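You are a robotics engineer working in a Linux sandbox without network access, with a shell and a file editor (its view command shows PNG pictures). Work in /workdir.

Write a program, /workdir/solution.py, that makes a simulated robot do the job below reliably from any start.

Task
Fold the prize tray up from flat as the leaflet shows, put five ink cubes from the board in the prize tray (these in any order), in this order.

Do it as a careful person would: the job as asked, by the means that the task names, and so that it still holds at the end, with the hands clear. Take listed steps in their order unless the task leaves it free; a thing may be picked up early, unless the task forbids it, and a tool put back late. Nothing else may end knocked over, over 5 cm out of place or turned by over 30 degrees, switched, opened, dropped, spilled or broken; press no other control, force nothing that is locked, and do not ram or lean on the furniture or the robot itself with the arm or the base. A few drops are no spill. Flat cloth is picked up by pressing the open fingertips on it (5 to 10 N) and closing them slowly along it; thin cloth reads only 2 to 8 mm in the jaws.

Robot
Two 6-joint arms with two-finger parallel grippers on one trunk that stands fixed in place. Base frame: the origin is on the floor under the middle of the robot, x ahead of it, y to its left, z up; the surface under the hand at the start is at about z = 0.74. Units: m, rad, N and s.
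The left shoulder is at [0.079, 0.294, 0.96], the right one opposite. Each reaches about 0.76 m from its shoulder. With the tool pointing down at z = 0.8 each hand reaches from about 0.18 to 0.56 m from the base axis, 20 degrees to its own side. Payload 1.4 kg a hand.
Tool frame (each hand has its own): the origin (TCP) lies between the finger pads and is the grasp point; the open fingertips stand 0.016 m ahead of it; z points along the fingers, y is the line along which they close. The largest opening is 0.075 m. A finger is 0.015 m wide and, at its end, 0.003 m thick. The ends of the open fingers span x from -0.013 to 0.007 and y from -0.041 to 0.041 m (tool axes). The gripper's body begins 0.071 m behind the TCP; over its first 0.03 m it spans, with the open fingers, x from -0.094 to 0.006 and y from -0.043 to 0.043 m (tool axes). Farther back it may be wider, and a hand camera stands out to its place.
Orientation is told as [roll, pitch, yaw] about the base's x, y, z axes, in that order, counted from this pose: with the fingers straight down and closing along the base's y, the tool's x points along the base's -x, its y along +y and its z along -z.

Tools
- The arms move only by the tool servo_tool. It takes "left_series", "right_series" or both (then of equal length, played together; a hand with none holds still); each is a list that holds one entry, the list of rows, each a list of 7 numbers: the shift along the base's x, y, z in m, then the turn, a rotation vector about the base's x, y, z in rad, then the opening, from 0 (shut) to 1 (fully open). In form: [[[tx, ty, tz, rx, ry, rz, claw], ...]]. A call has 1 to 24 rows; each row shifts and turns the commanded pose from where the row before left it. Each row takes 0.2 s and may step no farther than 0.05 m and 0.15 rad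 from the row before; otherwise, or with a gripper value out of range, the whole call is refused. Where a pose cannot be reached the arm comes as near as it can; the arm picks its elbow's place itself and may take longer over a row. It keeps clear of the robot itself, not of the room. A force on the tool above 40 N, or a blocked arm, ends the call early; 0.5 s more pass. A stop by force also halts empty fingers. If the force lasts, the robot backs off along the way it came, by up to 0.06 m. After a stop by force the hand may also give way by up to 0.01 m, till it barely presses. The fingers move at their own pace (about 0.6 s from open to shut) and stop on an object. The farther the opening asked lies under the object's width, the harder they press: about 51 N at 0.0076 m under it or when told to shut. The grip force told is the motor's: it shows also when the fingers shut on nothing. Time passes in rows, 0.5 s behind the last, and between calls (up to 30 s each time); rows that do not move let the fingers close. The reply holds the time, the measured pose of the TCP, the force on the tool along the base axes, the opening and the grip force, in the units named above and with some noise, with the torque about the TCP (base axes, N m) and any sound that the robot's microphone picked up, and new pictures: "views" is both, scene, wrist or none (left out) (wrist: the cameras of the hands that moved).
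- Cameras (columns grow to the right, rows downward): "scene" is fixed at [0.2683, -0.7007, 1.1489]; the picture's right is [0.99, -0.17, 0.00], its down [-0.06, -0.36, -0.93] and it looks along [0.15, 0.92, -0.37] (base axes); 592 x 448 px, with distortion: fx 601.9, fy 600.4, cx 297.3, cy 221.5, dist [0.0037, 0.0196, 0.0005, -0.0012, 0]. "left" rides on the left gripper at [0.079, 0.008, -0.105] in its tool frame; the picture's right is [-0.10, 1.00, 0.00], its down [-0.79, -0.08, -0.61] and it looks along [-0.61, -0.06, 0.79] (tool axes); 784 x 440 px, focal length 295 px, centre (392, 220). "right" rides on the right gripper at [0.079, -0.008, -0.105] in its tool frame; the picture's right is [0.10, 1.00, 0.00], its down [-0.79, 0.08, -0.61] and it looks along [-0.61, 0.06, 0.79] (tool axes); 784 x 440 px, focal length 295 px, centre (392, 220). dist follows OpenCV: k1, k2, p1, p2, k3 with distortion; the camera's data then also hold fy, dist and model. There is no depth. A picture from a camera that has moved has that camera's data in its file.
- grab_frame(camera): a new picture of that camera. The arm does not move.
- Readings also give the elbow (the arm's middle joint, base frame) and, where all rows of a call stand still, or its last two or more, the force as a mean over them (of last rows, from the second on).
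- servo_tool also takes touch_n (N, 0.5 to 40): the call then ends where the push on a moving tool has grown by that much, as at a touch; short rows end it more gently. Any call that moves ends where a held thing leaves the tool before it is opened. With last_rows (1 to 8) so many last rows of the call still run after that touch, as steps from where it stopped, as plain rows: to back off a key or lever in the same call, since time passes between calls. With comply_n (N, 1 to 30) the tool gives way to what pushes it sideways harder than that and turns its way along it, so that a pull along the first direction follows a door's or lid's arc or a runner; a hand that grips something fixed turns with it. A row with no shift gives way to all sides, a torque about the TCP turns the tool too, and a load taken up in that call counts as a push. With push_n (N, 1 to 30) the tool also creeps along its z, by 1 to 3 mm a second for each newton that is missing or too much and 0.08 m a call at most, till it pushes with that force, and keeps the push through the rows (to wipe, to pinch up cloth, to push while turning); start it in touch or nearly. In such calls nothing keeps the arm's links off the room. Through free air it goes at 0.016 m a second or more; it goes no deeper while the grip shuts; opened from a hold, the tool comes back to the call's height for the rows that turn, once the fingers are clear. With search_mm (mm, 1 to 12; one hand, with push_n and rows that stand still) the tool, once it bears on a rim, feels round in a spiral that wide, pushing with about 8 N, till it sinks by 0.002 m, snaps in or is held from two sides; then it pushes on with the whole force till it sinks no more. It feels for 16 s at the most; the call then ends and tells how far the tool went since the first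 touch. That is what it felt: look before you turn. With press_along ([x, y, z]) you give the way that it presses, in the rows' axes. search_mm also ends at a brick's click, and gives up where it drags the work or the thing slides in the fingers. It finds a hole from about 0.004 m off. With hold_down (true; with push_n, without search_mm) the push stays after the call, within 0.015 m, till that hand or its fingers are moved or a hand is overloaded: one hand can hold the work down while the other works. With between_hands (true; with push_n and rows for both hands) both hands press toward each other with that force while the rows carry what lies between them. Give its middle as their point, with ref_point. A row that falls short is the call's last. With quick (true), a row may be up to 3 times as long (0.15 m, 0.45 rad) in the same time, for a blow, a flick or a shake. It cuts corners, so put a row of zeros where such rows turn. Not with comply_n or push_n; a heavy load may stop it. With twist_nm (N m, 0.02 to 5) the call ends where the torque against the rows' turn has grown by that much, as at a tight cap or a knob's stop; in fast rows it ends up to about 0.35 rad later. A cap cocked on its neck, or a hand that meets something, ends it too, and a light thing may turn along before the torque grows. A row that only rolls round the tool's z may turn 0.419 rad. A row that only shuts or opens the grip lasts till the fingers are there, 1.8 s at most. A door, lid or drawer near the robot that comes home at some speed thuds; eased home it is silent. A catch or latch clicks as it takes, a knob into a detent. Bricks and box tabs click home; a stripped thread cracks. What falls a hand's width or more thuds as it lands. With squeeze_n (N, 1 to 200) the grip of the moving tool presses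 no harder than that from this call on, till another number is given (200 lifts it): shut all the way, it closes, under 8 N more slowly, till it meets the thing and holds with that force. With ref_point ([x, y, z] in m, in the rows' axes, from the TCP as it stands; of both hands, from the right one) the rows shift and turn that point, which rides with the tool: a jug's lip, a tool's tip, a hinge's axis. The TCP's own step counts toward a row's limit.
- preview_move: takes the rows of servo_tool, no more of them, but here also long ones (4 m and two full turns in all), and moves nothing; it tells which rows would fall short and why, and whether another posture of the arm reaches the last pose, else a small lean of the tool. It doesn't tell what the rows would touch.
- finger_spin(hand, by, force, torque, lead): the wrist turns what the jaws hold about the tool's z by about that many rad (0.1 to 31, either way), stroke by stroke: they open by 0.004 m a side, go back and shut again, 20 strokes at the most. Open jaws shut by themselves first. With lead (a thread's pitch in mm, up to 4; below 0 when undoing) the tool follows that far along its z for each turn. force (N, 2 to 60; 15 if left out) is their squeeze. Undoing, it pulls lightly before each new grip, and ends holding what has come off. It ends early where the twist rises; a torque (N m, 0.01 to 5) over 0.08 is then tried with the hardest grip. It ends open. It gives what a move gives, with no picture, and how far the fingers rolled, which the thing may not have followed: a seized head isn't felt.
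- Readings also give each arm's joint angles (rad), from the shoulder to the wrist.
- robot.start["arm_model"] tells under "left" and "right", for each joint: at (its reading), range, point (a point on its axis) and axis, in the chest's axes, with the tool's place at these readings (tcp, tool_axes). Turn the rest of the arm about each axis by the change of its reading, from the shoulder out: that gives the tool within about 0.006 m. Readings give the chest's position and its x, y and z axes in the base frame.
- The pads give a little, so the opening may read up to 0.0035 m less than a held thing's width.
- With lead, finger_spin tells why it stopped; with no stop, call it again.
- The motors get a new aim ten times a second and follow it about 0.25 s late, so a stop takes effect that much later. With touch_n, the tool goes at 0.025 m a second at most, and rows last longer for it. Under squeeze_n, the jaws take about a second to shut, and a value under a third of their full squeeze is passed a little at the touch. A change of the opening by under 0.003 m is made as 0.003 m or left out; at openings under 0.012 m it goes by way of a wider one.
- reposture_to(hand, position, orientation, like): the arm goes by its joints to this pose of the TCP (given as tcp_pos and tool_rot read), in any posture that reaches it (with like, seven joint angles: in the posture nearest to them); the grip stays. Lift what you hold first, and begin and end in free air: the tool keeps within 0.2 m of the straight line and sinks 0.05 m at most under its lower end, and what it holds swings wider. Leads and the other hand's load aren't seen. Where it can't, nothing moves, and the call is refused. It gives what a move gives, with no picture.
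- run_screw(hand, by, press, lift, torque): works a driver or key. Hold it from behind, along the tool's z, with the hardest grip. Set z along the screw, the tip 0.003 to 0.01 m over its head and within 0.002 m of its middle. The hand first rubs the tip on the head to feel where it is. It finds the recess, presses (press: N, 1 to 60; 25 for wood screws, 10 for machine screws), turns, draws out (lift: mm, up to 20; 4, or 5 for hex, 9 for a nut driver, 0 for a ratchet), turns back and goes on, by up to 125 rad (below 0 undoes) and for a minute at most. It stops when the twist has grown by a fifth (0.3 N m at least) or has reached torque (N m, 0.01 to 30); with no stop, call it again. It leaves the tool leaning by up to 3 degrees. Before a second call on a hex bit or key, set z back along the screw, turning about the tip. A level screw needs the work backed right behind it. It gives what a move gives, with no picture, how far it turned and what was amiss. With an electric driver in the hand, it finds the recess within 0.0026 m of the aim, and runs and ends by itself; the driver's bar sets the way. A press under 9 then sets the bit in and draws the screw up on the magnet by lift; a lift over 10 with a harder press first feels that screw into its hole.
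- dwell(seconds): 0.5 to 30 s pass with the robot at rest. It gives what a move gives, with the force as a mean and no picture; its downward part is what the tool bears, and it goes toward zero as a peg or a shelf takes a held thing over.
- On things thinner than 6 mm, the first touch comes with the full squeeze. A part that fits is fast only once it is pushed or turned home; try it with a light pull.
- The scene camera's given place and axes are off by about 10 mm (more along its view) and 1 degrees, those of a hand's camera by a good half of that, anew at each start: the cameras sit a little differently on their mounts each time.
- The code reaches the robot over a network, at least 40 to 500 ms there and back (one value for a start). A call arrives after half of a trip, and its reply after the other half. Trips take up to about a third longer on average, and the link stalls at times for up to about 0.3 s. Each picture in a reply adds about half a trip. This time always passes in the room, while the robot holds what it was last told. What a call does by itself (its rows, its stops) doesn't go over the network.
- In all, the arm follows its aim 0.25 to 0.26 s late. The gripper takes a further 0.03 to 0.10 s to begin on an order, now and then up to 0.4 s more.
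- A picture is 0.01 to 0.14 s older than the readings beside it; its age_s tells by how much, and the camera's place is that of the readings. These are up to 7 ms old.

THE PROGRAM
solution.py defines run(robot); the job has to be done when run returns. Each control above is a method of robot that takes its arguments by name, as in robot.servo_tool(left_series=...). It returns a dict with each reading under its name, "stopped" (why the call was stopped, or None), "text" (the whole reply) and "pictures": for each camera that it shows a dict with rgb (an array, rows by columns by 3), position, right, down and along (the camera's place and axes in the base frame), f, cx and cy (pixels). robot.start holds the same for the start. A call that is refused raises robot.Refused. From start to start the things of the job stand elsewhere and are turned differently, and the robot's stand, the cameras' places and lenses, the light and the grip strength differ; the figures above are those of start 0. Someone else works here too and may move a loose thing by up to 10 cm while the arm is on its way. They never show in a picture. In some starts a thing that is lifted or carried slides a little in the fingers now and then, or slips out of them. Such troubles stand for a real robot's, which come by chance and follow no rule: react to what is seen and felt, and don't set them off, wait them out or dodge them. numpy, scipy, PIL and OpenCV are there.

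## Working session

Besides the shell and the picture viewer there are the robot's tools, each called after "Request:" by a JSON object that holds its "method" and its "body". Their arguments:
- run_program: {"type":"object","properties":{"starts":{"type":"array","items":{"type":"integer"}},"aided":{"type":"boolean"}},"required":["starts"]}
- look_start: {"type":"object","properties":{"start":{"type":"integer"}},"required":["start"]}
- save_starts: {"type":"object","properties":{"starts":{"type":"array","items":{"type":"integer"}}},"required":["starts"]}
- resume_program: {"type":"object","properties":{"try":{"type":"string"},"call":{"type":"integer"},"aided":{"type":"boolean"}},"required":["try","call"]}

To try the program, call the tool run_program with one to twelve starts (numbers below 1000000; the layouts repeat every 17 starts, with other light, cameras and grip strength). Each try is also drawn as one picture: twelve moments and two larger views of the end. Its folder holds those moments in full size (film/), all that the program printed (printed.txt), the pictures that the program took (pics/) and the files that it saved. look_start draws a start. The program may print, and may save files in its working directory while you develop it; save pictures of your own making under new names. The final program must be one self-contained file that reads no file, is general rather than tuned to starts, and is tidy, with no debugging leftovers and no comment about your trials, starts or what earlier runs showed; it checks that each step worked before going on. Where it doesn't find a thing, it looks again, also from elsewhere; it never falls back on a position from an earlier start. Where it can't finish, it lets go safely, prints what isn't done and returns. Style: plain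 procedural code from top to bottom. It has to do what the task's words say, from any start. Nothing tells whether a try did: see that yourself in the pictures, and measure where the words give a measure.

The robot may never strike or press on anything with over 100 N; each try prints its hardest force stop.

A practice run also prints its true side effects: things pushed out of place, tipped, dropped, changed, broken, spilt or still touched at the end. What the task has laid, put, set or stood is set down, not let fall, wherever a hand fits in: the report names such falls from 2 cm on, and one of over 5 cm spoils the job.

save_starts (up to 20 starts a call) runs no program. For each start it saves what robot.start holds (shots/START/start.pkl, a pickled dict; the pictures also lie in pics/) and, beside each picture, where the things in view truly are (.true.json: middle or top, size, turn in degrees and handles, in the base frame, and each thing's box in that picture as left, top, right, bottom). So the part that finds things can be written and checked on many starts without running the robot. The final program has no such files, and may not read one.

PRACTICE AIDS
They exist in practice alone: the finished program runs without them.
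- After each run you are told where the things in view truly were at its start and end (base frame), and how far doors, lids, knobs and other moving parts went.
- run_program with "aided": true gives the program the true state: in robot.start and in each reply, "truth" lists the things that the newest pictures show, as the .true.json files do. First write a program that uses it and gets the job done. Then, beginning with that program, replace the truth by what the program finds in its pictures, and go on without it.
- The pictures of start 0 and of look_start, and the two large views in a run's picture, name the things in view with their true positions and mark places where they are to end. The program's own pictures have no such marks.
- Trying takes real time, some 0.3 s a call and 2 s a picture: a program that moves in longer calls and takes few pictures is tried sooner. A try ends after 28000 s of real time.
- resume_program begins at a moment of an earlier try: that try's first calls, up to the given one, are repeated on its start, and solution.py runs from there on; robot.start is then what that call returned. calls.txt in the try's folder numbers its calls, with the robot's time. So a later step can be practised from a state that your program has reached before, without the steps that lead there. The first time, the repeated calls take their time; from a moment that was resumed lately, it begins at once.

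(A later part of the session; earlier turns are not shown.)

Request:
{"method": "run_program", "body": {"starts": [17,19,21,22,24,28,31,32], "aided": true}}

```text
start 17: the program ran to its end; ended at 2023 s after 1096 calls; force stops 3, the hardest at 40 N; side effects: none; picture: runs/061_start17/film.png
truly, at the start (base frame, m): prize tray middle [0.366, 0.193, 0.741], turned -110.0 degrees; ink cube middle [0.405, -0.149, 0.76], turned -88.0 degrees; prize tray inside top [0.369, 0.191, 0.742], turned -110.0 degrees; ink cube middle [0.405, -0.071, 0.76], turned -94.0 degrees; ink cube middle [0.325, -0.071, 0.76], turned -87.0 degrees; ink cube middle [0.325, -0.149, 0.76], turned -95.0 degrees; ink cube middle [0.485, -0.11, 0.76], turned -86.0 degrees; prize tray right outer wall middle [0.326, 0.082, 0.741], turned to 0.0 degrees (shut 90.0, open 0.0); prize tray right wall top middle [0.318, 0.059, 0.741], turned to 0.0 degrees (shut 90.0, open 0.0); prize tray right inner wall middle [0.31, 0.036, 0.741], turned to 0.0 degrees (shut 90.0, open 0.0); prize tray right front ear middle [0.246, 0.107, 0.741], turned to 0.0 degrees (shut 90.0, open 0.0); prize tray right back ear middle [0.404, 0.05, 0.741], turned to 0.0 degrees (shut 90.0, open 0.0); prize tray front wall middle [0.285, 0.222, 0.741], turned to 0.0 degrees (shut 90.0, open 0.0); prize tray back wall middle [0.446, 0.164, 0.741], turned to 0.0 degrees (shut 90.0, open 0.0); board middle [0.405, -0.11, 0.745], turned -90.0 degrees; prize tray left outer wall middle [0.405, 0.304, 0.741], turned to 0.0 degrees (shut 90.0, open 0.0)
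truly, at the end (base frame, m): prize tray middle [0.371, 0.153, 0.741], turned 89.0 degrees; ink cube middle [0.346, 0.202, 0.752], turned -89.0 degrees; ink cube middle [0.393, 0.2, 0.752], turned -90.0 degrees; ink cube middle [0.35, 0.155, 0.752], turned -91.0 degrees; ink cube middle [0.376, -0.16, 0.76], turned -86.0 degrees; ink cube middle [0.485, -0.11, 0.76], turned -86.0 degrees; board middle [0.405, -0.11, 0.745], turned -90.0 degrees; leaf-stamped t-shirt middle [0.448, -0.356, 0.77], its own corners (two of the hem, then the upper outer ends) [[0.467, -0.308, 0.742], [0.462, -0.373, 0.741], [0.465, -0.44, 0.741], [0.409, -0.294, 0.741]], the middle of its top edge [0.437, -0.409, 0.767], 21% lying open; prize tray left wall top middle [0.369, 0.059, 0.785], turned to 93.3 degrees (shut 90.0, open 0.0); prize tray left outer wall middle [0.369, 0.057, 0.763], turned to 89.4 degrees (shut 90.0, open 0.0); prize tray right wall top middle [0.372, 0.247, 0.785], turned to 87.2 degrees (shut 90.0, open 0.0); prize tray left inner wall middle [0.369, 0.062, 0.763], turned to 86.2 degrees (shut 90.0, open 0.0); prize tray right back ear middle [0.336, 0.247, 0.762], turned to 89.5 degrees (shut 90.0, open 0.0); prize tray right outer wall middle [0.372, 0.249, 0.763], turned to 89.4 degrees (shut 90.0, open 0.0); prize tray right inner wall middle [0.372, 0.244, 0.764], turned to 91.9 degrees (shut 90.0, open 0.0); prize tray right front ear middle [0.408, 0.246, 0.762], turned to 89.5 degrees (shut 90.0, open 0.0)
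truly, parts that move: prize tray right outer wall turns from 90 (shut) to 0 (open) degrees: 0 at the start, -0.3 to 90.4 on the way, 89.4 at the end; prize tray right wall top turns from 90 (shut) to 0 (open) degrees: 0 at the start, 0 to 88.2 on the way, 87.2 at the end; prize tray right inner wall turns from 90 (shut) to 0 (open) degrees: 0 at the start, 0 to 111.2 on the way, 91.9 at the end; prize tray right front ear turns from 90 (shut) to 0 (open) degrees: 0 at the start, -4.1 to 147.7 on the way, 89.5 at the end; prize tray right back ear turns from 90 (shut) to 0 (open) degrees: 0 at the start, -19.2 to 152.5 on the way, 89.5 at the end; prize tray front wall turns from 90 (shut) to 0 (open) degrees: 0 at the start, 0 to 139.2 on the way, 89.4 at the end; prize tray back wall turns from 90 (shut) to 0 (open) degrees: 0 at the start, 0 to 145.9 on the way, 89.4 at the end; prize tray left outer wall turns from 90 (shut) to 0 (open) degrees: 0 at the start, -0.3 to 92.2 on the way, 89.4 at the end

start 19: the program ran to its end; ended at 2381 s after 1161 calls; force stops 3, the hardest at 40 N; side effects: none; picture: runs/061_start19/film.png
truly, at the start (base frame, m): prize tray middle [0.391, 0.155, 0.741], turned -103.0 degrees; ink cube middle [0.546, -0.113, 0.76], turned 92.0 degrees; prize tray inside top [0.395, 0.154, 0.742], turned -103.0 degrees; ink cube middle [0.466, -0.123, 0.76], turned 99.0 degrees; ink cube middle [0.392, -0.172, 0.76], turned 101.0 degrees; ink cube middle [0.476, -0.201, 0.76], turned 93.0 degrees; ink cube middle [0.556, -0.19, 0.76], turned 100.0 degrees; prize tray right front ear middle [0.282, 0.056, 0.741], turned to 0.0 degrees (shut 90.0, open 0.0); prize tray front wall middle [0.308, 0.174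, 0.741], turned to 0.0 degrees (shut 90.0, open 0.0); prize tray right outer wall middle [0.365, 0.04, 0.741], turned to 0.0 degrees (shut 90.0, open 0.0); prize tray right wall top middle [0.359, 0.016, 0.741], turned to 0.0 degrees (shut 90.0, open 0.0); prize tray right inner wall middle [0.353, -0.007, 0.741], turned to 0.0 degrees (shut 90.0, open 0.0); prize tray right back ear middle [0.446, 0.017, 0.741], turned to 0.0 degrees (shut 90.0, open 0.0); prize tray back wall middle [0.475, 0.135, 0.741], turned to 0.0 degrees (shut 90.0, open 0.0); prize tray left front ear middle [0.337, 0.292, 0.741], turned to 0.0 degrees (shut 90.0, open 0.0); prize tray left outer wall middle [0.418, 0.269, 0.741], turned to 0.0 degrees (shut 90.0, open 0.0)
truly, at the end (base frame, m): prize tray middle [0.377, 0.142, 0.741], turned 90.0 degrees; ink cube middle [0.397, 0.191, 0.752], turned -179.0 degrees; ink cube middle [0.548, -0.115, 0.76], turned 93.0 degrees; ink cube middle [0.476, -0.2, 0.76], turned 93.0 degrees; ink cube middle [0.556, -0.19, 0.76], turned 100.0 degrees; board middle [0.471, -0.162, 0.745], turned 97.0 degrees; prize tray left wall top middle [0.378, 0.048, 0.785], turned to 86.4 degrees (shut 90.0, open 0.0); leaflet middle [0.758, -0.011, 0.873], turned -90.0 degrees; prize tray left outer wall middle [0.378, 0.046, 0.763], turned to 89.4 degrees (shut 90.0, open 0.0); prize tray left inner wall middle [0.378, 0.051, 0.764], turned to 92.7 degrees (shut 90.0, open 0.0); prize tray right wall top middle [0.377, 0.236, 0.785], turned to 87.2 degrees (shut 90.0, open 0.0); prize tray right outer wall middle [0.377, 0.238, 0.763], turned to 89.4 degrees (shut 90.0, open 0.0); prize tray right inner wall middle [0.377, 0.233, 0.764], turned to 91.8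 degrees (shut 90.0, open 0.0); prize tray right front ear middle [0.413, 0.236, 0.762], turned to 89.5 degrees (shut 90.0, open 0.0); prize tray front wall middle [0.441, 0.143, 0.763], turned to 89.4 degrees (shut 90.0, open 0.0); leaf-stamped t-shirt middle [0.498, -0.406, 0.77], its own corners (two of the hem, then the upper outer ends) [[0.517, -0.358, 0.742], [0.512, -0.423, 0.741], [0.515, -0.49, 0.741], [0.459, -0.344, 0.741]], the middle of its top edge [0.487, -0.459, 0.767], 21% lying open
truly, parts that move: prize tray right front ear turns from 90 (shut) to 0 (open) degrees: 0 at the start, -5.5 to 147.7 on the way, 89.5 at the end; prize tray front wall turns from 90 (shut) to 0 (open) degrees: 0 at the start, 0 to 140.1 on the way, 89.4 at the end; prize tray right outer wall turns from 90 (shut) to 0 (open) degrees: 0 at the start, -0.3 to 90.5 on the way, 89.4 at the end; prize tray right wall top turns from 90 (shut) to 0 (open) degrees: 0 at the start, -0.5 to 88.9 on the way, 87.2 at the end; prize tray right inner wall turns from 90 (shut) to 0 (open) degrees: 0 at the start, -0.1 to 109.7 on the way, 91.8 at the end; prize tray right back ear turns from 90 (shut) to 0 (open) degrees: 0 at the start, -16 to 156.2 on the way, 89.5 at the end; prize tray back wall turns from 90 (shut) to 0 (open) degrees: 0 at the start, 0 to 144.8 on the way, 89.4 at the end; prize tray left front ear turns from 90 (shut) to 0 (open) degrees: 0 at the start, -5.5 to 152.7 on the way, 89.5 at the end

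start 21: the program ran to its end; ended at 577 s after 354 calls; force stops 0; side effects: none; picture: runs/061_start21/film.png
truly, at the start (base frame, m): prize tray middle [0.336, 0.088, 0.741], turned -87.0 degrees; ink cube middle [0.404, -0.165, 0.76], turned -91.0 degrees; prize tray inside top [0.34, 0.088, 0.742], turned -87.0 degrees; ink cube middle [0.486, -0.2, 0.76], turned -83.0 degrees; ink cube middle [0.324, -0.169, 0.76], turned -84.0 degrees; ink cube middle [0.328, -0.247, 0.76], turned -92.0 degrees; ink cube middle [0.408, -0.243, 0.76], turned -85.0 degrees; prize tray front wall middle [0.25, 0.083, 0.741], turned to 0.0 degrees (shut 90.0, open 0.0); board middle [0.406, -0.204, 0.745], turned -87.0 degrees; prize tray right front ear middle [0.259, -0.038, 0.741], turned to 0.0 degrees (shut 90.0, open 0.0); prize tray right outer wall middle [0.343, -0.03, 0.741], turned to 0.0 degrees (shut 90.0, open 0.0); prize tray right wall top middle [0.344, -0.054, 0.741], turned to 0.0 degrees (shut 90.0, open 0.0); prize tray right inner wall middle [0.345, -0.078, 0.741], turned to 0.0 degrees (shut 90.0, open 0.0); prize tray left front ear middle [0.245, 0.204, 0.741], turned to 0.0 degrees (shut 90.0, open 0.0); prize tray back wall middle [0.421, 0.093, 0.741], turned to 0.0 degrees (shut 90.0, open 0.0); prize tray left outer wall middle [0.329, 0.206, 0.741], turned to 0.0 degrees (shut 90.0, open 0.0)
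truly, at the end (base frame, m): prize tray middle [0.307, 0.102, 0.741], turned -89.0 degrees; ink cube middle [0.404, -0.165, 0.76], turned -91.0 degrees; prize tray inside top [0.311, 0.102, 0.742], turned -89.0 degrees; ink cube middle [0.486, -0.2, 0.76], turned -83.0 degrees; ink cube middle [0.324, -0.169, 0.76], turned -84.0 degrees; ink cube middle [0.328, -0.247, 0.76], turned -92.0 degrees; ink cube middle [0.408, -0.243, 0.76], turned -85.0 degrees; prize tray front wall middle [0.222, 0.1, 0.741], turned to 0.1 degrees (shut 90.0, open 0.0); prize tray right outer wall middle [0.309, -0.016, 0.741], turned to 0.0 degrees (shut 90.0, open 0.0); prize tray back wall middle [0.393, 0.103, 0.741], turned to 0.0 degrees (shut 90.0, open 0.0); prize tray right front ear middle [0.225, -0.021, 0.741], turned to 0.0 degrees (shut 90.0, open 0.0); prize tray right wall top middle [0.31, -0.041, 0.741], turned to -0.0 degrees (shut 90.0, open 0.0); prize tray left outer wall middle [0.305, 0.219, 0.741], turned to 0.2 degrees (shut 90.0, open 0.0); prize tray right back ear middle [0.393, -0.018, 0.741], turned to 0.3 degrees (shut 90.0, open 0.0); prize tray right inner wall middle [0.31, -0.065, 0.741], turned to -0.0 degrees (shut 90.0, open 0.0); prize tray left front ear middle [0.221, 0.221, 0.741], turned to 0.2 degrees (shut 90.0, open 0.0)
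truly, parts that move: prize tray front wall turns from 90 (shut) to 0 (open) degrees: 0 at the start, 0 to 5.4 on the way, 0.1 at the end; prize tray right front ear turns from 90 (shut) to 0 (open) degrees: 0 at the start, 0 to 0 on the way, 0 at the end; prize tray right outer wall turns from 90 (shut) to 0 (open) degrees: 0 at the start, 0 to 0.1 on the way, 0 at the end; prize tray right wall top turns from 90 (shut) to 0 (open) degrees: 0 at the start, 0 to 0 on the way, -0 at the end; prize tray right inner wall turns from 90 (shut) to 0 (open) degrees: 0 at the start, 0 to 0 on the way, -0 at the end; prize tray left front ear turns from 90 (shut) to 0 (open) degrees: 0 at the start, 0 to 0.3 on the way, 0.2 at the end; prize tray back wall turns from 90 (shut) to 0 (open) degrees: 0 at the start, 0 to 0 on the way, 0 at the end; prize tray left outer wall turns from 90 (shut) to 0 (open) degrees: 0 at the start, 0 to 0.2 on the way, 0.2 at the end

start 22: the program ran to its end; ended at 1964 s after 802 calls; force stops 0; side effects: none; picture: runs/061_start22/film.png
truly, at the start (base frame, m): prize tray middle [0.428, 0.117, 0.741], turned -55.0 degrees; ink cube middle [0.399, -0.125, 0.76], turned -97.0 degrees; prize tray inside top [0.431, 0.119, 0.742], turned -55.0 degrees; ink cube middle [0.319, -0.121, 0.76], turned -90.0 degrees; ink cube middle [0.315, -0.198, 0.76], turned -98.0 degrees; ink cube middle [0.395, -0.202, 0.76], turned -91.0 degrees; ink cube middle [0.477, -0.168, 0.76], turned -89.0 degrees; prize tray front wall middle [0.357, 0.068, 0.741], turned to 0.0 degrees (shut 90.0, open 0.0); prize tray left front ear middle [0.29, 0.168, 0.741], turned to 0.0 degrees (shut 90.0, open 0.0); board middle [0.397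, -0.164, 0.745], turned -93.0 degrees; prize tray right front ear middle [0.428, -0.031, 0.741], turned to 0.0 degrees (shut 90.0, open 0.0); prize tray left outer wall middle [0.36, 0.214, 0.741], turned to 0.0 degrees (shut 90.0, open 0.0); prize tray left wall top middle [0.346, 0.234, 0.741], turned to 0.0 degrees (shut 90.0, open 0.0); prize tray left inner wall middle [0.333, 0.253, 0.741], turned to 0.0 degrees (shut 90.0, open 0.0); prize tray right outer wall middle [0.495, 0.02, 0.741], turned to 0.0 degrees (shut 90.0, open 0.0); prize tray right wall top middle [0.509, 0.0, 0.741], turned to 0.0 degrees (shut 90.0, open 0.0)
truly, at the end (base frame, m): prize tray middle [0.399, 0.139, 0.741], turned 89.0 degrees; ink cube middle [0.375, 0.187, 0.752], turned -91.0 degrees; ink cube middle [0.422, 0.188, 0.752], turned -91.0 degrees; ink cube middle [0.365, -0.218, 0.76], turned -88.0 degrees; ink cube middle [0.316, -0.198, 0.76], turned -98.0 degrees; ink cube middle [0.477, -0.168, 0.76], turned -89.0 degrees; board middle [0.397, -0.164, 0.745], turned -93.0 degrees; leaf-stamped t-shirt middle [0.448, -0.406, 0.77], its own corners (two of the hem, then the upper outer ends) [[0.467, -0.358, 0.742], [0.462, -0.423, 0.741], [0.465, -0.49, 0.741], [0.409, -0.344, 0.741]], the middle of its top edge [0.437, -0.459, 0.767], 21% lying open; prize tray right wall top middle [0.4, 0.233, 0.785], turned to 87.2 degrees (shut 90.0, open 0.0); prize tray right outer wall middle [0.4, 0.235, 0.763], turned to 89.4 degrees (shut 90.0, open 0.0); prize tray right inner wall middle [0.4, 0.23, 0.764], turned to 91.9 degrees (shut 90.0, open 0.0); prize tray left wall top middle [0.398, 0.045, 0.785], turned to 86.0 degrees (shut 90.0, open 0.0); prize tray right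 front ear middle [0.436, 0.232, 0.762], turned to 89.5 degrees (shut 90.0, open 0.0); prize tray left outer wall middle [0.398, 0.043, 0.763], turned to 89.4 degrees (shut 90.0, open 0.0); prize tray left inner wall middle [0.398, 0.048, 0.764], turned to 93.0 degrees (shut 90.0, open 0.0); prize tray back wall middle [0.335, 0.14, 0.763], turned to 89.4 degrees (shut 90.0, open 0.0)
truly, parts that move: prize tray front wall turns from 90 (shut) to 0 (open) degrees: 0 at the start, 0 to 144.6 on the way, 89.4 at the end; prize tray left front ear turns from 90 (shut) to 0 (open) degrees: 0 at the start, -15.9 to 152.9 on the way, 89.5 at the end; prize tray right front ear turns from 90 (shut) to 0 (open) degrees: 0 at the start, -15.9 to 148 on the way, 89.5 at the end; prize tray left outer wall turns from 90 (shut) to 0 (open) degrees: 0 at the start, -0.2 to 90.4 on the way, 89.4 at the end; prize tray left wall top turns from 90 (shut) to 0 (open) degrees: 0 at the start, -0.6 to 87.5 on the way, 86 at the end; prize tray left inner wall turns from 90 (shut) to 0 (open) degrees: 0 at the start, 0 to 117.8 on the way, 93 at the end; prize tray right outer wall turns from 90 (shut) to 0 (open) degrees: 0 at the start, -0.2 to 90.6 on the way, 89.4 at the end; prize tray right wall top turns from 90 (shut) to 0 (open) degrees: 0 at the start, -0.2 to 101 on the way, 87.2 at the end

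start 24: the program ran to its end; ended at 38 s after 13 calls; force stops 0; side effects: none; picture: runs/061_start24/film.png
truly, at the start (base frame, m): prize tray middle [0.531, 0.178, 0.741], turned -90.0 degrees; ink cube middle [0.51, -0.101, 0.76], turned -91.0 degrees; prize tray inside top [0.535, 0.178, 0.742], turned -90.0 degrees; ink cube middle [0.514, -0.023, 0.76], turned -97.0 degrees; ink cube middle [0.43, -0.097, 0.76], turned -98.0 degrees; ink cube middle [0.434, -0.019, 0.76], turned -90.0 degrees; ink cube middle [0.592, -0.065, 0.76], turned -89.0 degrees; prize tray front wall middle [0.445, 0.178, 0.741], turned to 0.0 degrees (shut 90.0, open 0.0); prize tray right front ear middle [0.447, 0.057, 0.741], turned to 0.0 degrees (shut 90.0, open 0.0); prize tray left front ear middle [0.447, 0.299, 0.741], turned to 0.0 degrees (shut 90.0, open 0.0); prize tray right outer wall middle [0.531, 0.06, 0.741], turned to -0.0 degrees (shut 90.0, open 0.0); prize tray right wall top middle [0.531, 0.035, 0.741], turned to -0.0 degrees (shut 90.0, open 0.0); prize tray left outer wall middle [0.531, 0.296, 0.741], turned to 0.0 degrees (shut 90.0, open 0.0); prize tray right inner wall middle [0.531, 0.011, 0.741], turned to -0.0 degrees (shut 90.0, open 0.0); prize tray left wall top middle [0.531, 0.32, 0.741], turned to 0.0 degrees (shut 90.0, open 0.0); prize tray left inner wall middle [0.531, 0.344, 0.741], turned to 0.0 degrees (shut 90.0, open 0.0)
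truly, at the end (base frame, m): prize tray middle [0.531, 0.178, 0.741], turned -90.0 degrees; ink cube middle [0.51, -0.101, 0.76], turned -91.0 degrees; prize tray inside top [0.535, 0.178, 0.742], turned -90.0 degrees; ink cube middle [0.514, -0.023, 0.76], turned -97.0 degrees; ink cube middle [0.43, -0.097, 0.76], turned -98.0 degrees; ink cube middle [0.434, -0.019, 0.76], turned -90.0 degrees; ink cube middle [0.592, -0.065, 0.76], turned -89.0 degrees; prize tray right front ear middle [0.447, 0.057, 0.741], turned to 0.0 degrees (shut 90.0, open 0.0); prize tray right outer wall middle [0.531, 0.06, 0.741], turned to -0.0 degrees (shut 90.0, open 0.0); prize tray right wall top middle [0.531, 0.035, 0.741], turned to -0.0 degrees (shut 90.0, open 0.0); prize tray right inner wall middle [0.531, 0.011, 0.741], turned to -0.0 degrees (shut 90.0, open 0.0); board middle [0.512, -0.062, 0.745], turned -93.0 degrees; prize tray front wall middle [0.445, 0.178, 0.741], turned to 0.0 degrees (shut 90.0, open 0.0); prize tray right back ear middle [0.615, 0.056, 0.741], turned to 0.0 degrees (shut 90.0, open 0.0); prize tray back wall middle [0.617, 0.178, 0.741], turned to 0.0 degrees (shut 90.0, open 0.0); prize tray left front ear middle [0.447, 0.299, 0.741], turned to 0.0 degrees (shut 90.0, open 0.0)
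truly, parts that move: prize tray front wall turns from 90 (shut) to 0 (open) degrees: 0 at the start, 0 to 0 on the way, 0 at the end; prize tray right front ear turns from 90 (shut) to 0 (open) degrees: 0 at the start, 0 to 0 on the way, 0 at the end; prize tray left front ear turns from 90 (shut) to 0 (open) degrees: 0 at the start, 0 to 0 on the way, 0 at the end; prize tray right outer wall turns from 90 (shut) to 0 (open) degrees: -0 at the start, -0 to -0 on the way, -0 at the end; prize tray right wall top turns from 90 (shut) to 0 (open) degrees: -0 at the start, -0 to -0 on the way, -0 at the end; prize tray left outer wall turns from 90 (shut) to 0 (open) degrees: 0 at the start, 0 to 0 on the way, 0 at the end; prize tray right inner wall turns from 90 (shut) to 0 (open) degrees: -0 at the start, -0 to -0 on the way, -0 at the end; prize tray left wall top turns from 90 (shut) to 0 (open) degrees: 0 at the start, 0 to 0 on the way, 0 at the end

start 28: the program ran to its end; ended at 59 s after 17 calls; force stops 0; side effects: none; picture: runs/061_start28/film.png
truly, at the start (base frame, m): prize tray middle [0.392, 0.31, 0.741], turned 60.0 degrees; ink cube middle [0.38, 0.046, 0.76], turned -103.0 degrees; prize tray inside top [0.389, 0.312, 0.742], turned 60.0 degrees; ink cube middle [0.368, -0.031, 0.76], turned -97.0 degrees; ink cube middle [0.289, -0.018, 0.76], turned -104.0 degrees; ink cube middle [0.453, -0.005, 0.76], turned -95.0 degrees; ink cube middle [0.301, 0.059, 0.76], turned -96.0 degrees; folded yellow t-shirt middle [0.4, -0.565, 0.771], turned -89.0 degrees; leaf-stamped t-shirt middle [0.448, -0.256, 0.77], its own corners (two of the hem, then the upper outer ends) [[0.467, -0.208, 0.742], [0.462, -0.273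, 0.741], [0.465, -0.34, 0.741], [0.409, -0.194, 0.741]], the middle of its top edge [0.437, -0.309, 0.767], 21% lying open; folded yellow t-shirt middle [0.41, -0.56, 0.75], turned -91.0 degrees; prize tray left back ear middle [0.259, 0.248, 0.741], turned to 0.0 degrees (shut 90.0, open 0.0); prize tray back wall middle [0.319, 0.353, 0.741], turned to 0.0 degrees (shut 90.0, open 0.0); prize tray left outer wall middle [0.333, 0.208, 0.741], turned to 0.0 degrees (shut 90.0, open 0.0); prize tray left wall top middle [0.32, 0.187, 0.741], turned to 0.0 degrees (shut 90.0, open 0.0); prize tray left inner wall middle [0.308, 0.166, 0.741], turned to 0.0 degrees (shut 90.0, open 0.0); prize tray left front ear middle [0.404, 0.163, 0.741], turned to 0.0 degrees (shut 90.0, open 0.0)
truly, at the end (base frame, m): prize tray middle [0.392, 0.31, 0.741], turned 60.0 degrees; ink cube middle [0.38, 0.046, 0.76], turned -103.0 degrees; prize tray inside top [0.389, 0.312, 0.742], turned 60.0 degrees; ink cube middle [0.368, -0.031, 0.76], turned -97.0 degrees; ink cube middle [0.289, -0.018, 0.76], turned -104.0 degrees; ink cube middle [0.453, -0.005, 0.76], turned -95.0 degrees; ink cube middle [0.301, 0.059, 0.76], turned -96.0 degrees; prize tray left front ear middle [0.404, 0.163, 0.741], turned to 0.0 degrees (shut 90.0, open 0.0); board middle [0.374, 0.007, 0.745], turned -99.0 degrees; prize tray left inner wall middle [0.308, 0.166, 0.741], turned to 0.0 degrees (shut 90.0, open 0.0); prize tray left wall top middle [0.32, 0.187, 0.741], turned to 0.0 degrees (shut 90.0, open 0.0); prize tray left outer wall middle [0.333, 0.208, 0.741], turned to 0.0 degrees (shut 90.0, open 0.0); prize tray back wall middle [0.319, 0.353, 0.741], turned to 0.0 degrees (shut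 90.0, open 0.0); prize tray front wall middle [0.466, 0.266, 0.741], turned to 0.0 degrees (shut 90.0, open 0.0); prize tray right back ear middle [0.381, 0.457, 0.741], turned to 0.0 degrees (shut 90.0, open 0.0); prize tray left back ear middle [0.259, 0.248, 0.741], turned to 0.0 degrees (shut 90.0, open 0.0)
truly, parts that move: prize tray left back ear turns from 90 (shut) to 0 (open) degrees: 0 at the start, 0 to 0 on the way, 0 at the end; prize tray back wall turns from 90 (shut) to 0 (open) degrees: 0 at the start, 0 to 0 on the way, 0 at the end; prize tray left outer wall turns from 90 (shut) to 0 (open) degrees: 0 at the start, 0 to 0 on the way, 0 at the end; prize tray left wall top turns from 90 (shut) to 0 (open) degrees: 0 at the start, 0 to 0 on the way, 0 at the end; prize tray left inner wall turns from 90 (shut) to 0 (open) degrees: 0 at the start, 0 to 0 on the way, 0 at the end; prize tray left front ear turns from 90 (shut) to 0 (open) degrees: 0 at the start, 0 to 0 on the way, 0 at the end; prize tray front wall turns from 90 (shut) to 0 (open) degrees: 0 at the start, 0 to 0 on the way, 0 at the end; prize tray right outer wall turns from 90 (shut) to 0 (open) degrees: 0 at the start, 0 to 0 on the way, 0 at the end

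start 31: the program ran to its end; ended at 2963 s after 1317 calls; force stops 1, the hardest at 40 N; side effects: none; picture: runs/061_start31/film.png
truly, at the start (base frame, m): prize tray middle [0.51, 0.075, 0.741], turned -82.0 degrees; ink cube middle [0.506, -0.315, 0.76], turned 86.0 degrees; prize tray inside top [0.513, 0.075, 0.742], turned -82.0 degrees; ink cube middle [0.586, -0.315, 0.76], turned 93.0 degrees; ink cube middle [0.506, -0.237, 0.76], turned 92.0 degrees; ink cube middle [0.586, -0.237, 0.76], turned 85.0 degrees; ink cube middle [0.426, -0.276, 0.76], turned 94.0 degrees; prize tray front wall middle [0.425, 0.063, 0.741], turned to 0.0 degrees (shut 90.0, open 0.0); prize tray right front ear middle [0.443, -0.057, 0.741], turned to 0.0 degrees (shut 90.0, open 0.0); prize tray left front ear middle [0.409, 0.183, 0.741], turned to 0.0 degrees (shut 90.0, open 0.0); prize tray right outer wall middle [0.526, -0.042, 0.741], turned to 0.0 degrees (shut 90.0, open 0.0); prize tray left outer wall middle [0.493, 0.192, 0.741], turned to 0.0 degrees (shut 90.0, open 0.0); prize tray right wall top middle [0.529, -0.066, 0.741], turned to 0.0 degrees (shut 90.0, open 0.0); folded yellow t-shirt middle [0.5, -0.765, 0.771], turned -89.0 degrees; prize tray left wall top middle [0.49, 0.216, 0.741], turned to 0.0 degrees (shut 90.0, open 0.0); prize tray right inner wall middle [0.533, -0.09, 0.741], turned to 0.0 degrees (shut 90.0, open 0.0)
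truly, at the end (base frame, m): prize tray middle [0.388, 0.107, 0.741], turned 93.0 degrees; ink cube middle [0.445, -0.267, 0.76], turned 95.0 degrees; ink cube middle [0.586, -0.315, 0.76], turned 93.0 degrees; ink cube middle [0.506, -0.237, 0.76], turned 92.0 degrees; ink cube middle [0.586, -0.237, 0.76], turned 85.0 degrees; ink cube middle [0.506, -0.315, 0.76], turned 86.0 degrees; board middle [0.506, -0.276, 0.745], turned 90.0 degrees; leaf-stamped t-shirt middle [0.548, -0.456, 0.77], its own corners (two of the hem, then the upper outer ends) [[0.567, -0.408, 0.742], [0.562, -0.473, 0.741], [0.565, -0.54, 0.741], [0.509, -0.394, 0.741]], the middle of its top edge [0.537, -0.509, 0.766], 21% lying open; prize tray right wall top middle [0.384, 0.2, 0.785], turned to 88.5 degrees (shut 90.0, open 0.0); prize tray right outer wall middle [0.384, 0.203, 0.763], turned to 89.4 degrees (shut 90.0, open 0.0); prize tray right inner wall middle [0.384, 0.198, 0.764], turned to 90.6 degrees (shut 90.0, open 0.0); prize tray left wall top middle [0.393, 0.013, 0.785], turned to 88.9 degrees (shut 90.0, open 0.0); prize tray left outer wall middle [0.393, 0.011, 0.763], turned to 89.3 degrees (shut 90.0, open 0.0); prize tray right front ear middle [0.42, 0.202, 0.762], turned to 89.5 degrees (shut 90.0, open 0.0); prize tray left inner wall middle [0.393, 0.016, 0.764], turned to 90.1 degrees (shut 90.0, open 0.0); prize tray back wall middle [0.325, 0.104, 0.763], turned to 89.3 degrees (shut 90.0, open 0.0)
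truly, parts that move: prize tray front wall turns from 90 (shut) to 0 (open) degrees: 0 at the start, 0 to 141.7 on the way, 89.3 at the end; prize tray right front ear turns from 90 (shut) to 0 (open) degrees: 0 at the start, -8.8 to 143.7 on the way, 89.5 at the end; prize tray left front ear turns from 90 (shut) to 0 (open) degrees: 0 at the start, -8.8 to 148.2 on the way, 89.5 at the end; prize tray right outer wall turns from 90 (shut) to 0 (open) degrees: 0 at the start, -0.4 to 90.5 on the way, 89.4 at the end; prize tray left outer wall turns from 90 (shut) to 0 (open) degrees: 0 at the start, -0.5 to 90.4 on the way, 89.3 at the end; prize tray right wall top turns from 90 (shut) to 0 (open) degrees: 0 at the start, -0.1 to 89.7 on the way, 88.5 at the end; prize tray left wall top turns from 90 (shut) to 0 (open) degrees: 0 at the start, 0 to 89 on the way, 88.9 at the end; prize tray right inner wall turns from 90 (shut) to 0 (open) degrees: 0 at the start, 0 to 108.5 on the way, 90.6 at the end

start 32: the program ran to its end; ended at 2374 s after 1148 calls; force stops 5, the hardest at 40 N; side effects: none; picture: runs/061_start32/film.png
truly, at the start (base frame, m): prize tray middle [0.394, 0.043, 0.741], turned -112.0 degrees; ink cube middle [0.418, -0.206, 0.76], turned 106.0 degrees; prize tray inside top [0.398, 0.042, 0.742], turned -112.0 degrees; ink cube middle [0.35, -0.263, 0.76], turned 108.0 degrees; ink cube middle [0.495, -0.186, 0.76], turned 99.0 degrees; ink cube middle [0.515, -0.261, 0.76], turned 107.0 degrees; ink cube middle [0.437, -0.281, 0.76], turned 100.0 degrees; prize tray right front ear middle [0.271, -0.037, 0.741], turned to 0.0 degrees (shut 90.0, open 0.0); prize tray front wall middle [0.315,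 0.076, 0.741], turned to 0.0 degrees (shut 90.0, open 0.0); board middle [0.428, -0.244, 0.745], turned 104.0 degrees; prize tray right outer wall middle [0.35, -0.066, 0.741], turned to 0.0 degrees (shut 90.0, open 0.0); prize tray right wall top middle [0.341, -0.088, 0.741], turned to 0.0 degrees (shut 90.0, open 0.0); prize tray right inner wall middle [0.332, -0.111, 0.741], turned to 0.0 degrees (shut 90.0, open 0.0); prize tray left front ear middle [0.362, 0.187, 0.741], turned to 0.0 degrees (shut 90.0, open 0.0); prize tray right back ear middle [0.427, -0.101, 0.741], turned to 0.0 degrees (shut 90.0, open 0.0); prize tray back wall middle [0.474, 0.011, 0.741], turned to 0.0 degrees (shut 90.0, open 0.0)
truly, at the end (base frame, m): prize tray middle [0.376, 0.094, 0.741], turned 89.0 degrees; ink cube middle [0.342, -0.266, 0.76], turned 109.0 degrees; ink cube middle [0.466, -0.235, 0.76], turned 108.0 degrees; ink cube middle [0.426, -0.276, 0.76], turned 101.0 degrees; ink cube middle [0.515, -0.261, 0.76], turned 107.0 degrees; ink cube middle [0.495, -0.186, 0.76], turned 99.0 degrees; board middle [0.428, -0.244, 0.745], turned 104.0 degrees; leaf-stamped t-shirt middle [0.498, -0.456, 0.77], its own corners (two of the hem, then the upper outer ends) [[0.517, -0.408, 0.742], [0.512, -0.473, 0.741], [0.515, -0.54, 0.741], [0.459, -0.394, 0.741]], the middle of its top edge [0.487, -0.509, 0.767], 21% lying open; prize tray right wall top middle [0.377, 0.187, 0.785], turned to 86.1 degrees (shut 90.0, open 0.0); prize tray left wall top middle [0.375, 0.0, 0.785], turned to 88.9 degrees (shut 90.0, open 0.0); prize tray left outer wall middle [0.375, -0.002, 0.763], turned to 89.3 degrees (shut 90.0, open 0.0); prize tray right inner wall middle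 [0.377, 0.184, 0.764], turned to 93.0 degrees (shut 90.0, open 0.0); prize tray back wall middle [0.312, 0.094, 0.763], turned to 89.3 degrees (shut 90.0, open 0.0); leaflet middle [0.725, -0.057, 0.873], turned -78.0 degrees; prize tray front wall middle [0.44, 0.093, 0.763], turned to 89.3 degrees (shut 90.0, open 0.0)
truly, parts that move: prize tray right front ear turns from 90 (shut) to 0 (open) degrees: 0 at the start, -5.7 to 146.9 on the way, 89.5 at the end; prize tray front wall turns from 90 (shut) to 0 (open) degrees: 0 at the start, 0 to 140.1 on the way, 89.3 at the end; prize tray right outer wall turns from 90 (shut) to 0 (open) degrees: 0 at the start, -0.3 to 90.5 on the way, 89.4 at the end; prize tray right wall top turns from 90 (shut) to 0 (open) degrees: 0 at the start, -0.1 to 87.8 on the way, 86.1 at the end; prize tray right inner wall turns from 90 (shut) to 0 (open) degrees: 0 at the start, -0.1 to 113.1 on the way, 93 at the end; prize tray left front ear turns from 90 (shut) to 0 (open) degrees: 0 at the start, -5.7 to 153.9 on the way, 89.5 at the end; prize tray right back ear turns from 90 (shut) to 0 (open) degrees: 0 at the start, -16 to 151.5 on the way, 89.5 at the end; prize tray back wall turns from 90 (shut) to 0 (open) degrees: 0 at the start, 0 to 144.9 on the way, 89.3 at the end
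```

```bash
cd /workdir && ls runs | tail -20 && for s in 24 28; do echo "== $s"; tail -30 runs/061_start$s/out.txt; done
```

```text
055_start7
056_start3
057_start1
057_start11
057_start14
057_start15
057_start3
057_start6
058_start14
059_start14
060_start13
060_start3
061_start17
061_start19
061_start21
061_start22
061_start24
061_start28
061_start31
061_start32
== 24
find 0.549 [0.12  0.068 0.   ] -2.0
find 0.724 [0.12  0.076 0.   ] -2.0
sight left 1 0.01
sight left 2 0.44
sight left 3 0.45
sight left 4 0.53
sight left 5 0.65
sight left 5 0.65
sight left 6 1.01
sight left 7 1.04
sight right 1 0.06
sight right 2 0.51
CRASH                                      (-0.02, -0.11, 0.07, 70, 10, -20), (-0.04, -0.04, 0.07, 60, 30, 0), (-0.05, -0.2, 0.1, 0, 0, 0),
                                      (0, -0.22, 0.09, 90, 25, 15)], 1e-5)
  File "solution.py", line 493, in sight_blank
    if p is None or not travel(hand, p, R, 0.0, views='wrist'):
                        ~~~~~~^^^^^^^^^^^^^^^^^^^^^^^^^^^^^^^^
  File "solution.py", line 280, in travel
    return glide(hand, way[int(here[2] > height):] + [(p, R), ()], at, step=0.04, turn=0.14, mode='free', **options)
  File "solution.py", line 243, in glide
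    rows, states = plan_rows(hand, way, at, step, turn, mode)
                   ~~~~~~~~~^^^^^^^^^^^^^^^^^^^^^^^^^^^^^^^^^
  File "solution.py", line 225, in plan_rows
    raise ValueError('the %s hand cannot reach a place that it needs' % hand['name'])
ValueError: the right hand cannot reach a place that it needs

== 28
sight left 2 0.59
sight left 3 0.72
sight left 4 1.11
sight left 5 1.26
sight left 6 1.35
sight left 7 1.29
sight right 1 0.02
sight right 2 0.50
sight right 3 0.46
sight right 4 0.49
sight right 5 0.54
sight right 6 0.74
sight right 7 0.76
CRASH 84, in run
    tray = survey(L, R)
  File "solution.py", line 563, in survey
    park(right)
    ~~~~^^^^^^^
  File "solution.py", line 315, in park
    hand['parked'] = travel(hand, np.array([0.3, 0.4 * hand['sign'], 0.18]), DOWN, OPEN, height=0.14, squeeze_n=200)
                     ~~~~~~^^^^^^^^^^^^^^^^^^^^^^^^^^^^^^^^^^^^^^^^^^^^^^^^^^^^^^^^^^^^^^^^^^^^^^^^^^^^^^^^^^^^^^^^^
  File "solution.py", line 280, in travel
    return glide(hand, way[int(here[2] > height):] + [(p, R), ()], at, step=0.04, turn=0.14, mode='free', **options)
  File "solution.py", line 243, in glide
    rows, states = plan_rows(hand, way, at, step, turn, mode)
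                   ~~~~~~~~~^^^^^^^^^^^^^^^^^^^^^^^^^^^^^^^^^
  File "solution.py", line 225, in plan_rows
    raise ValueError('the %s hand cannot reach a place that it needs' % hand['name'])
ValueError: the right hand cannot reach a place that it needs
```

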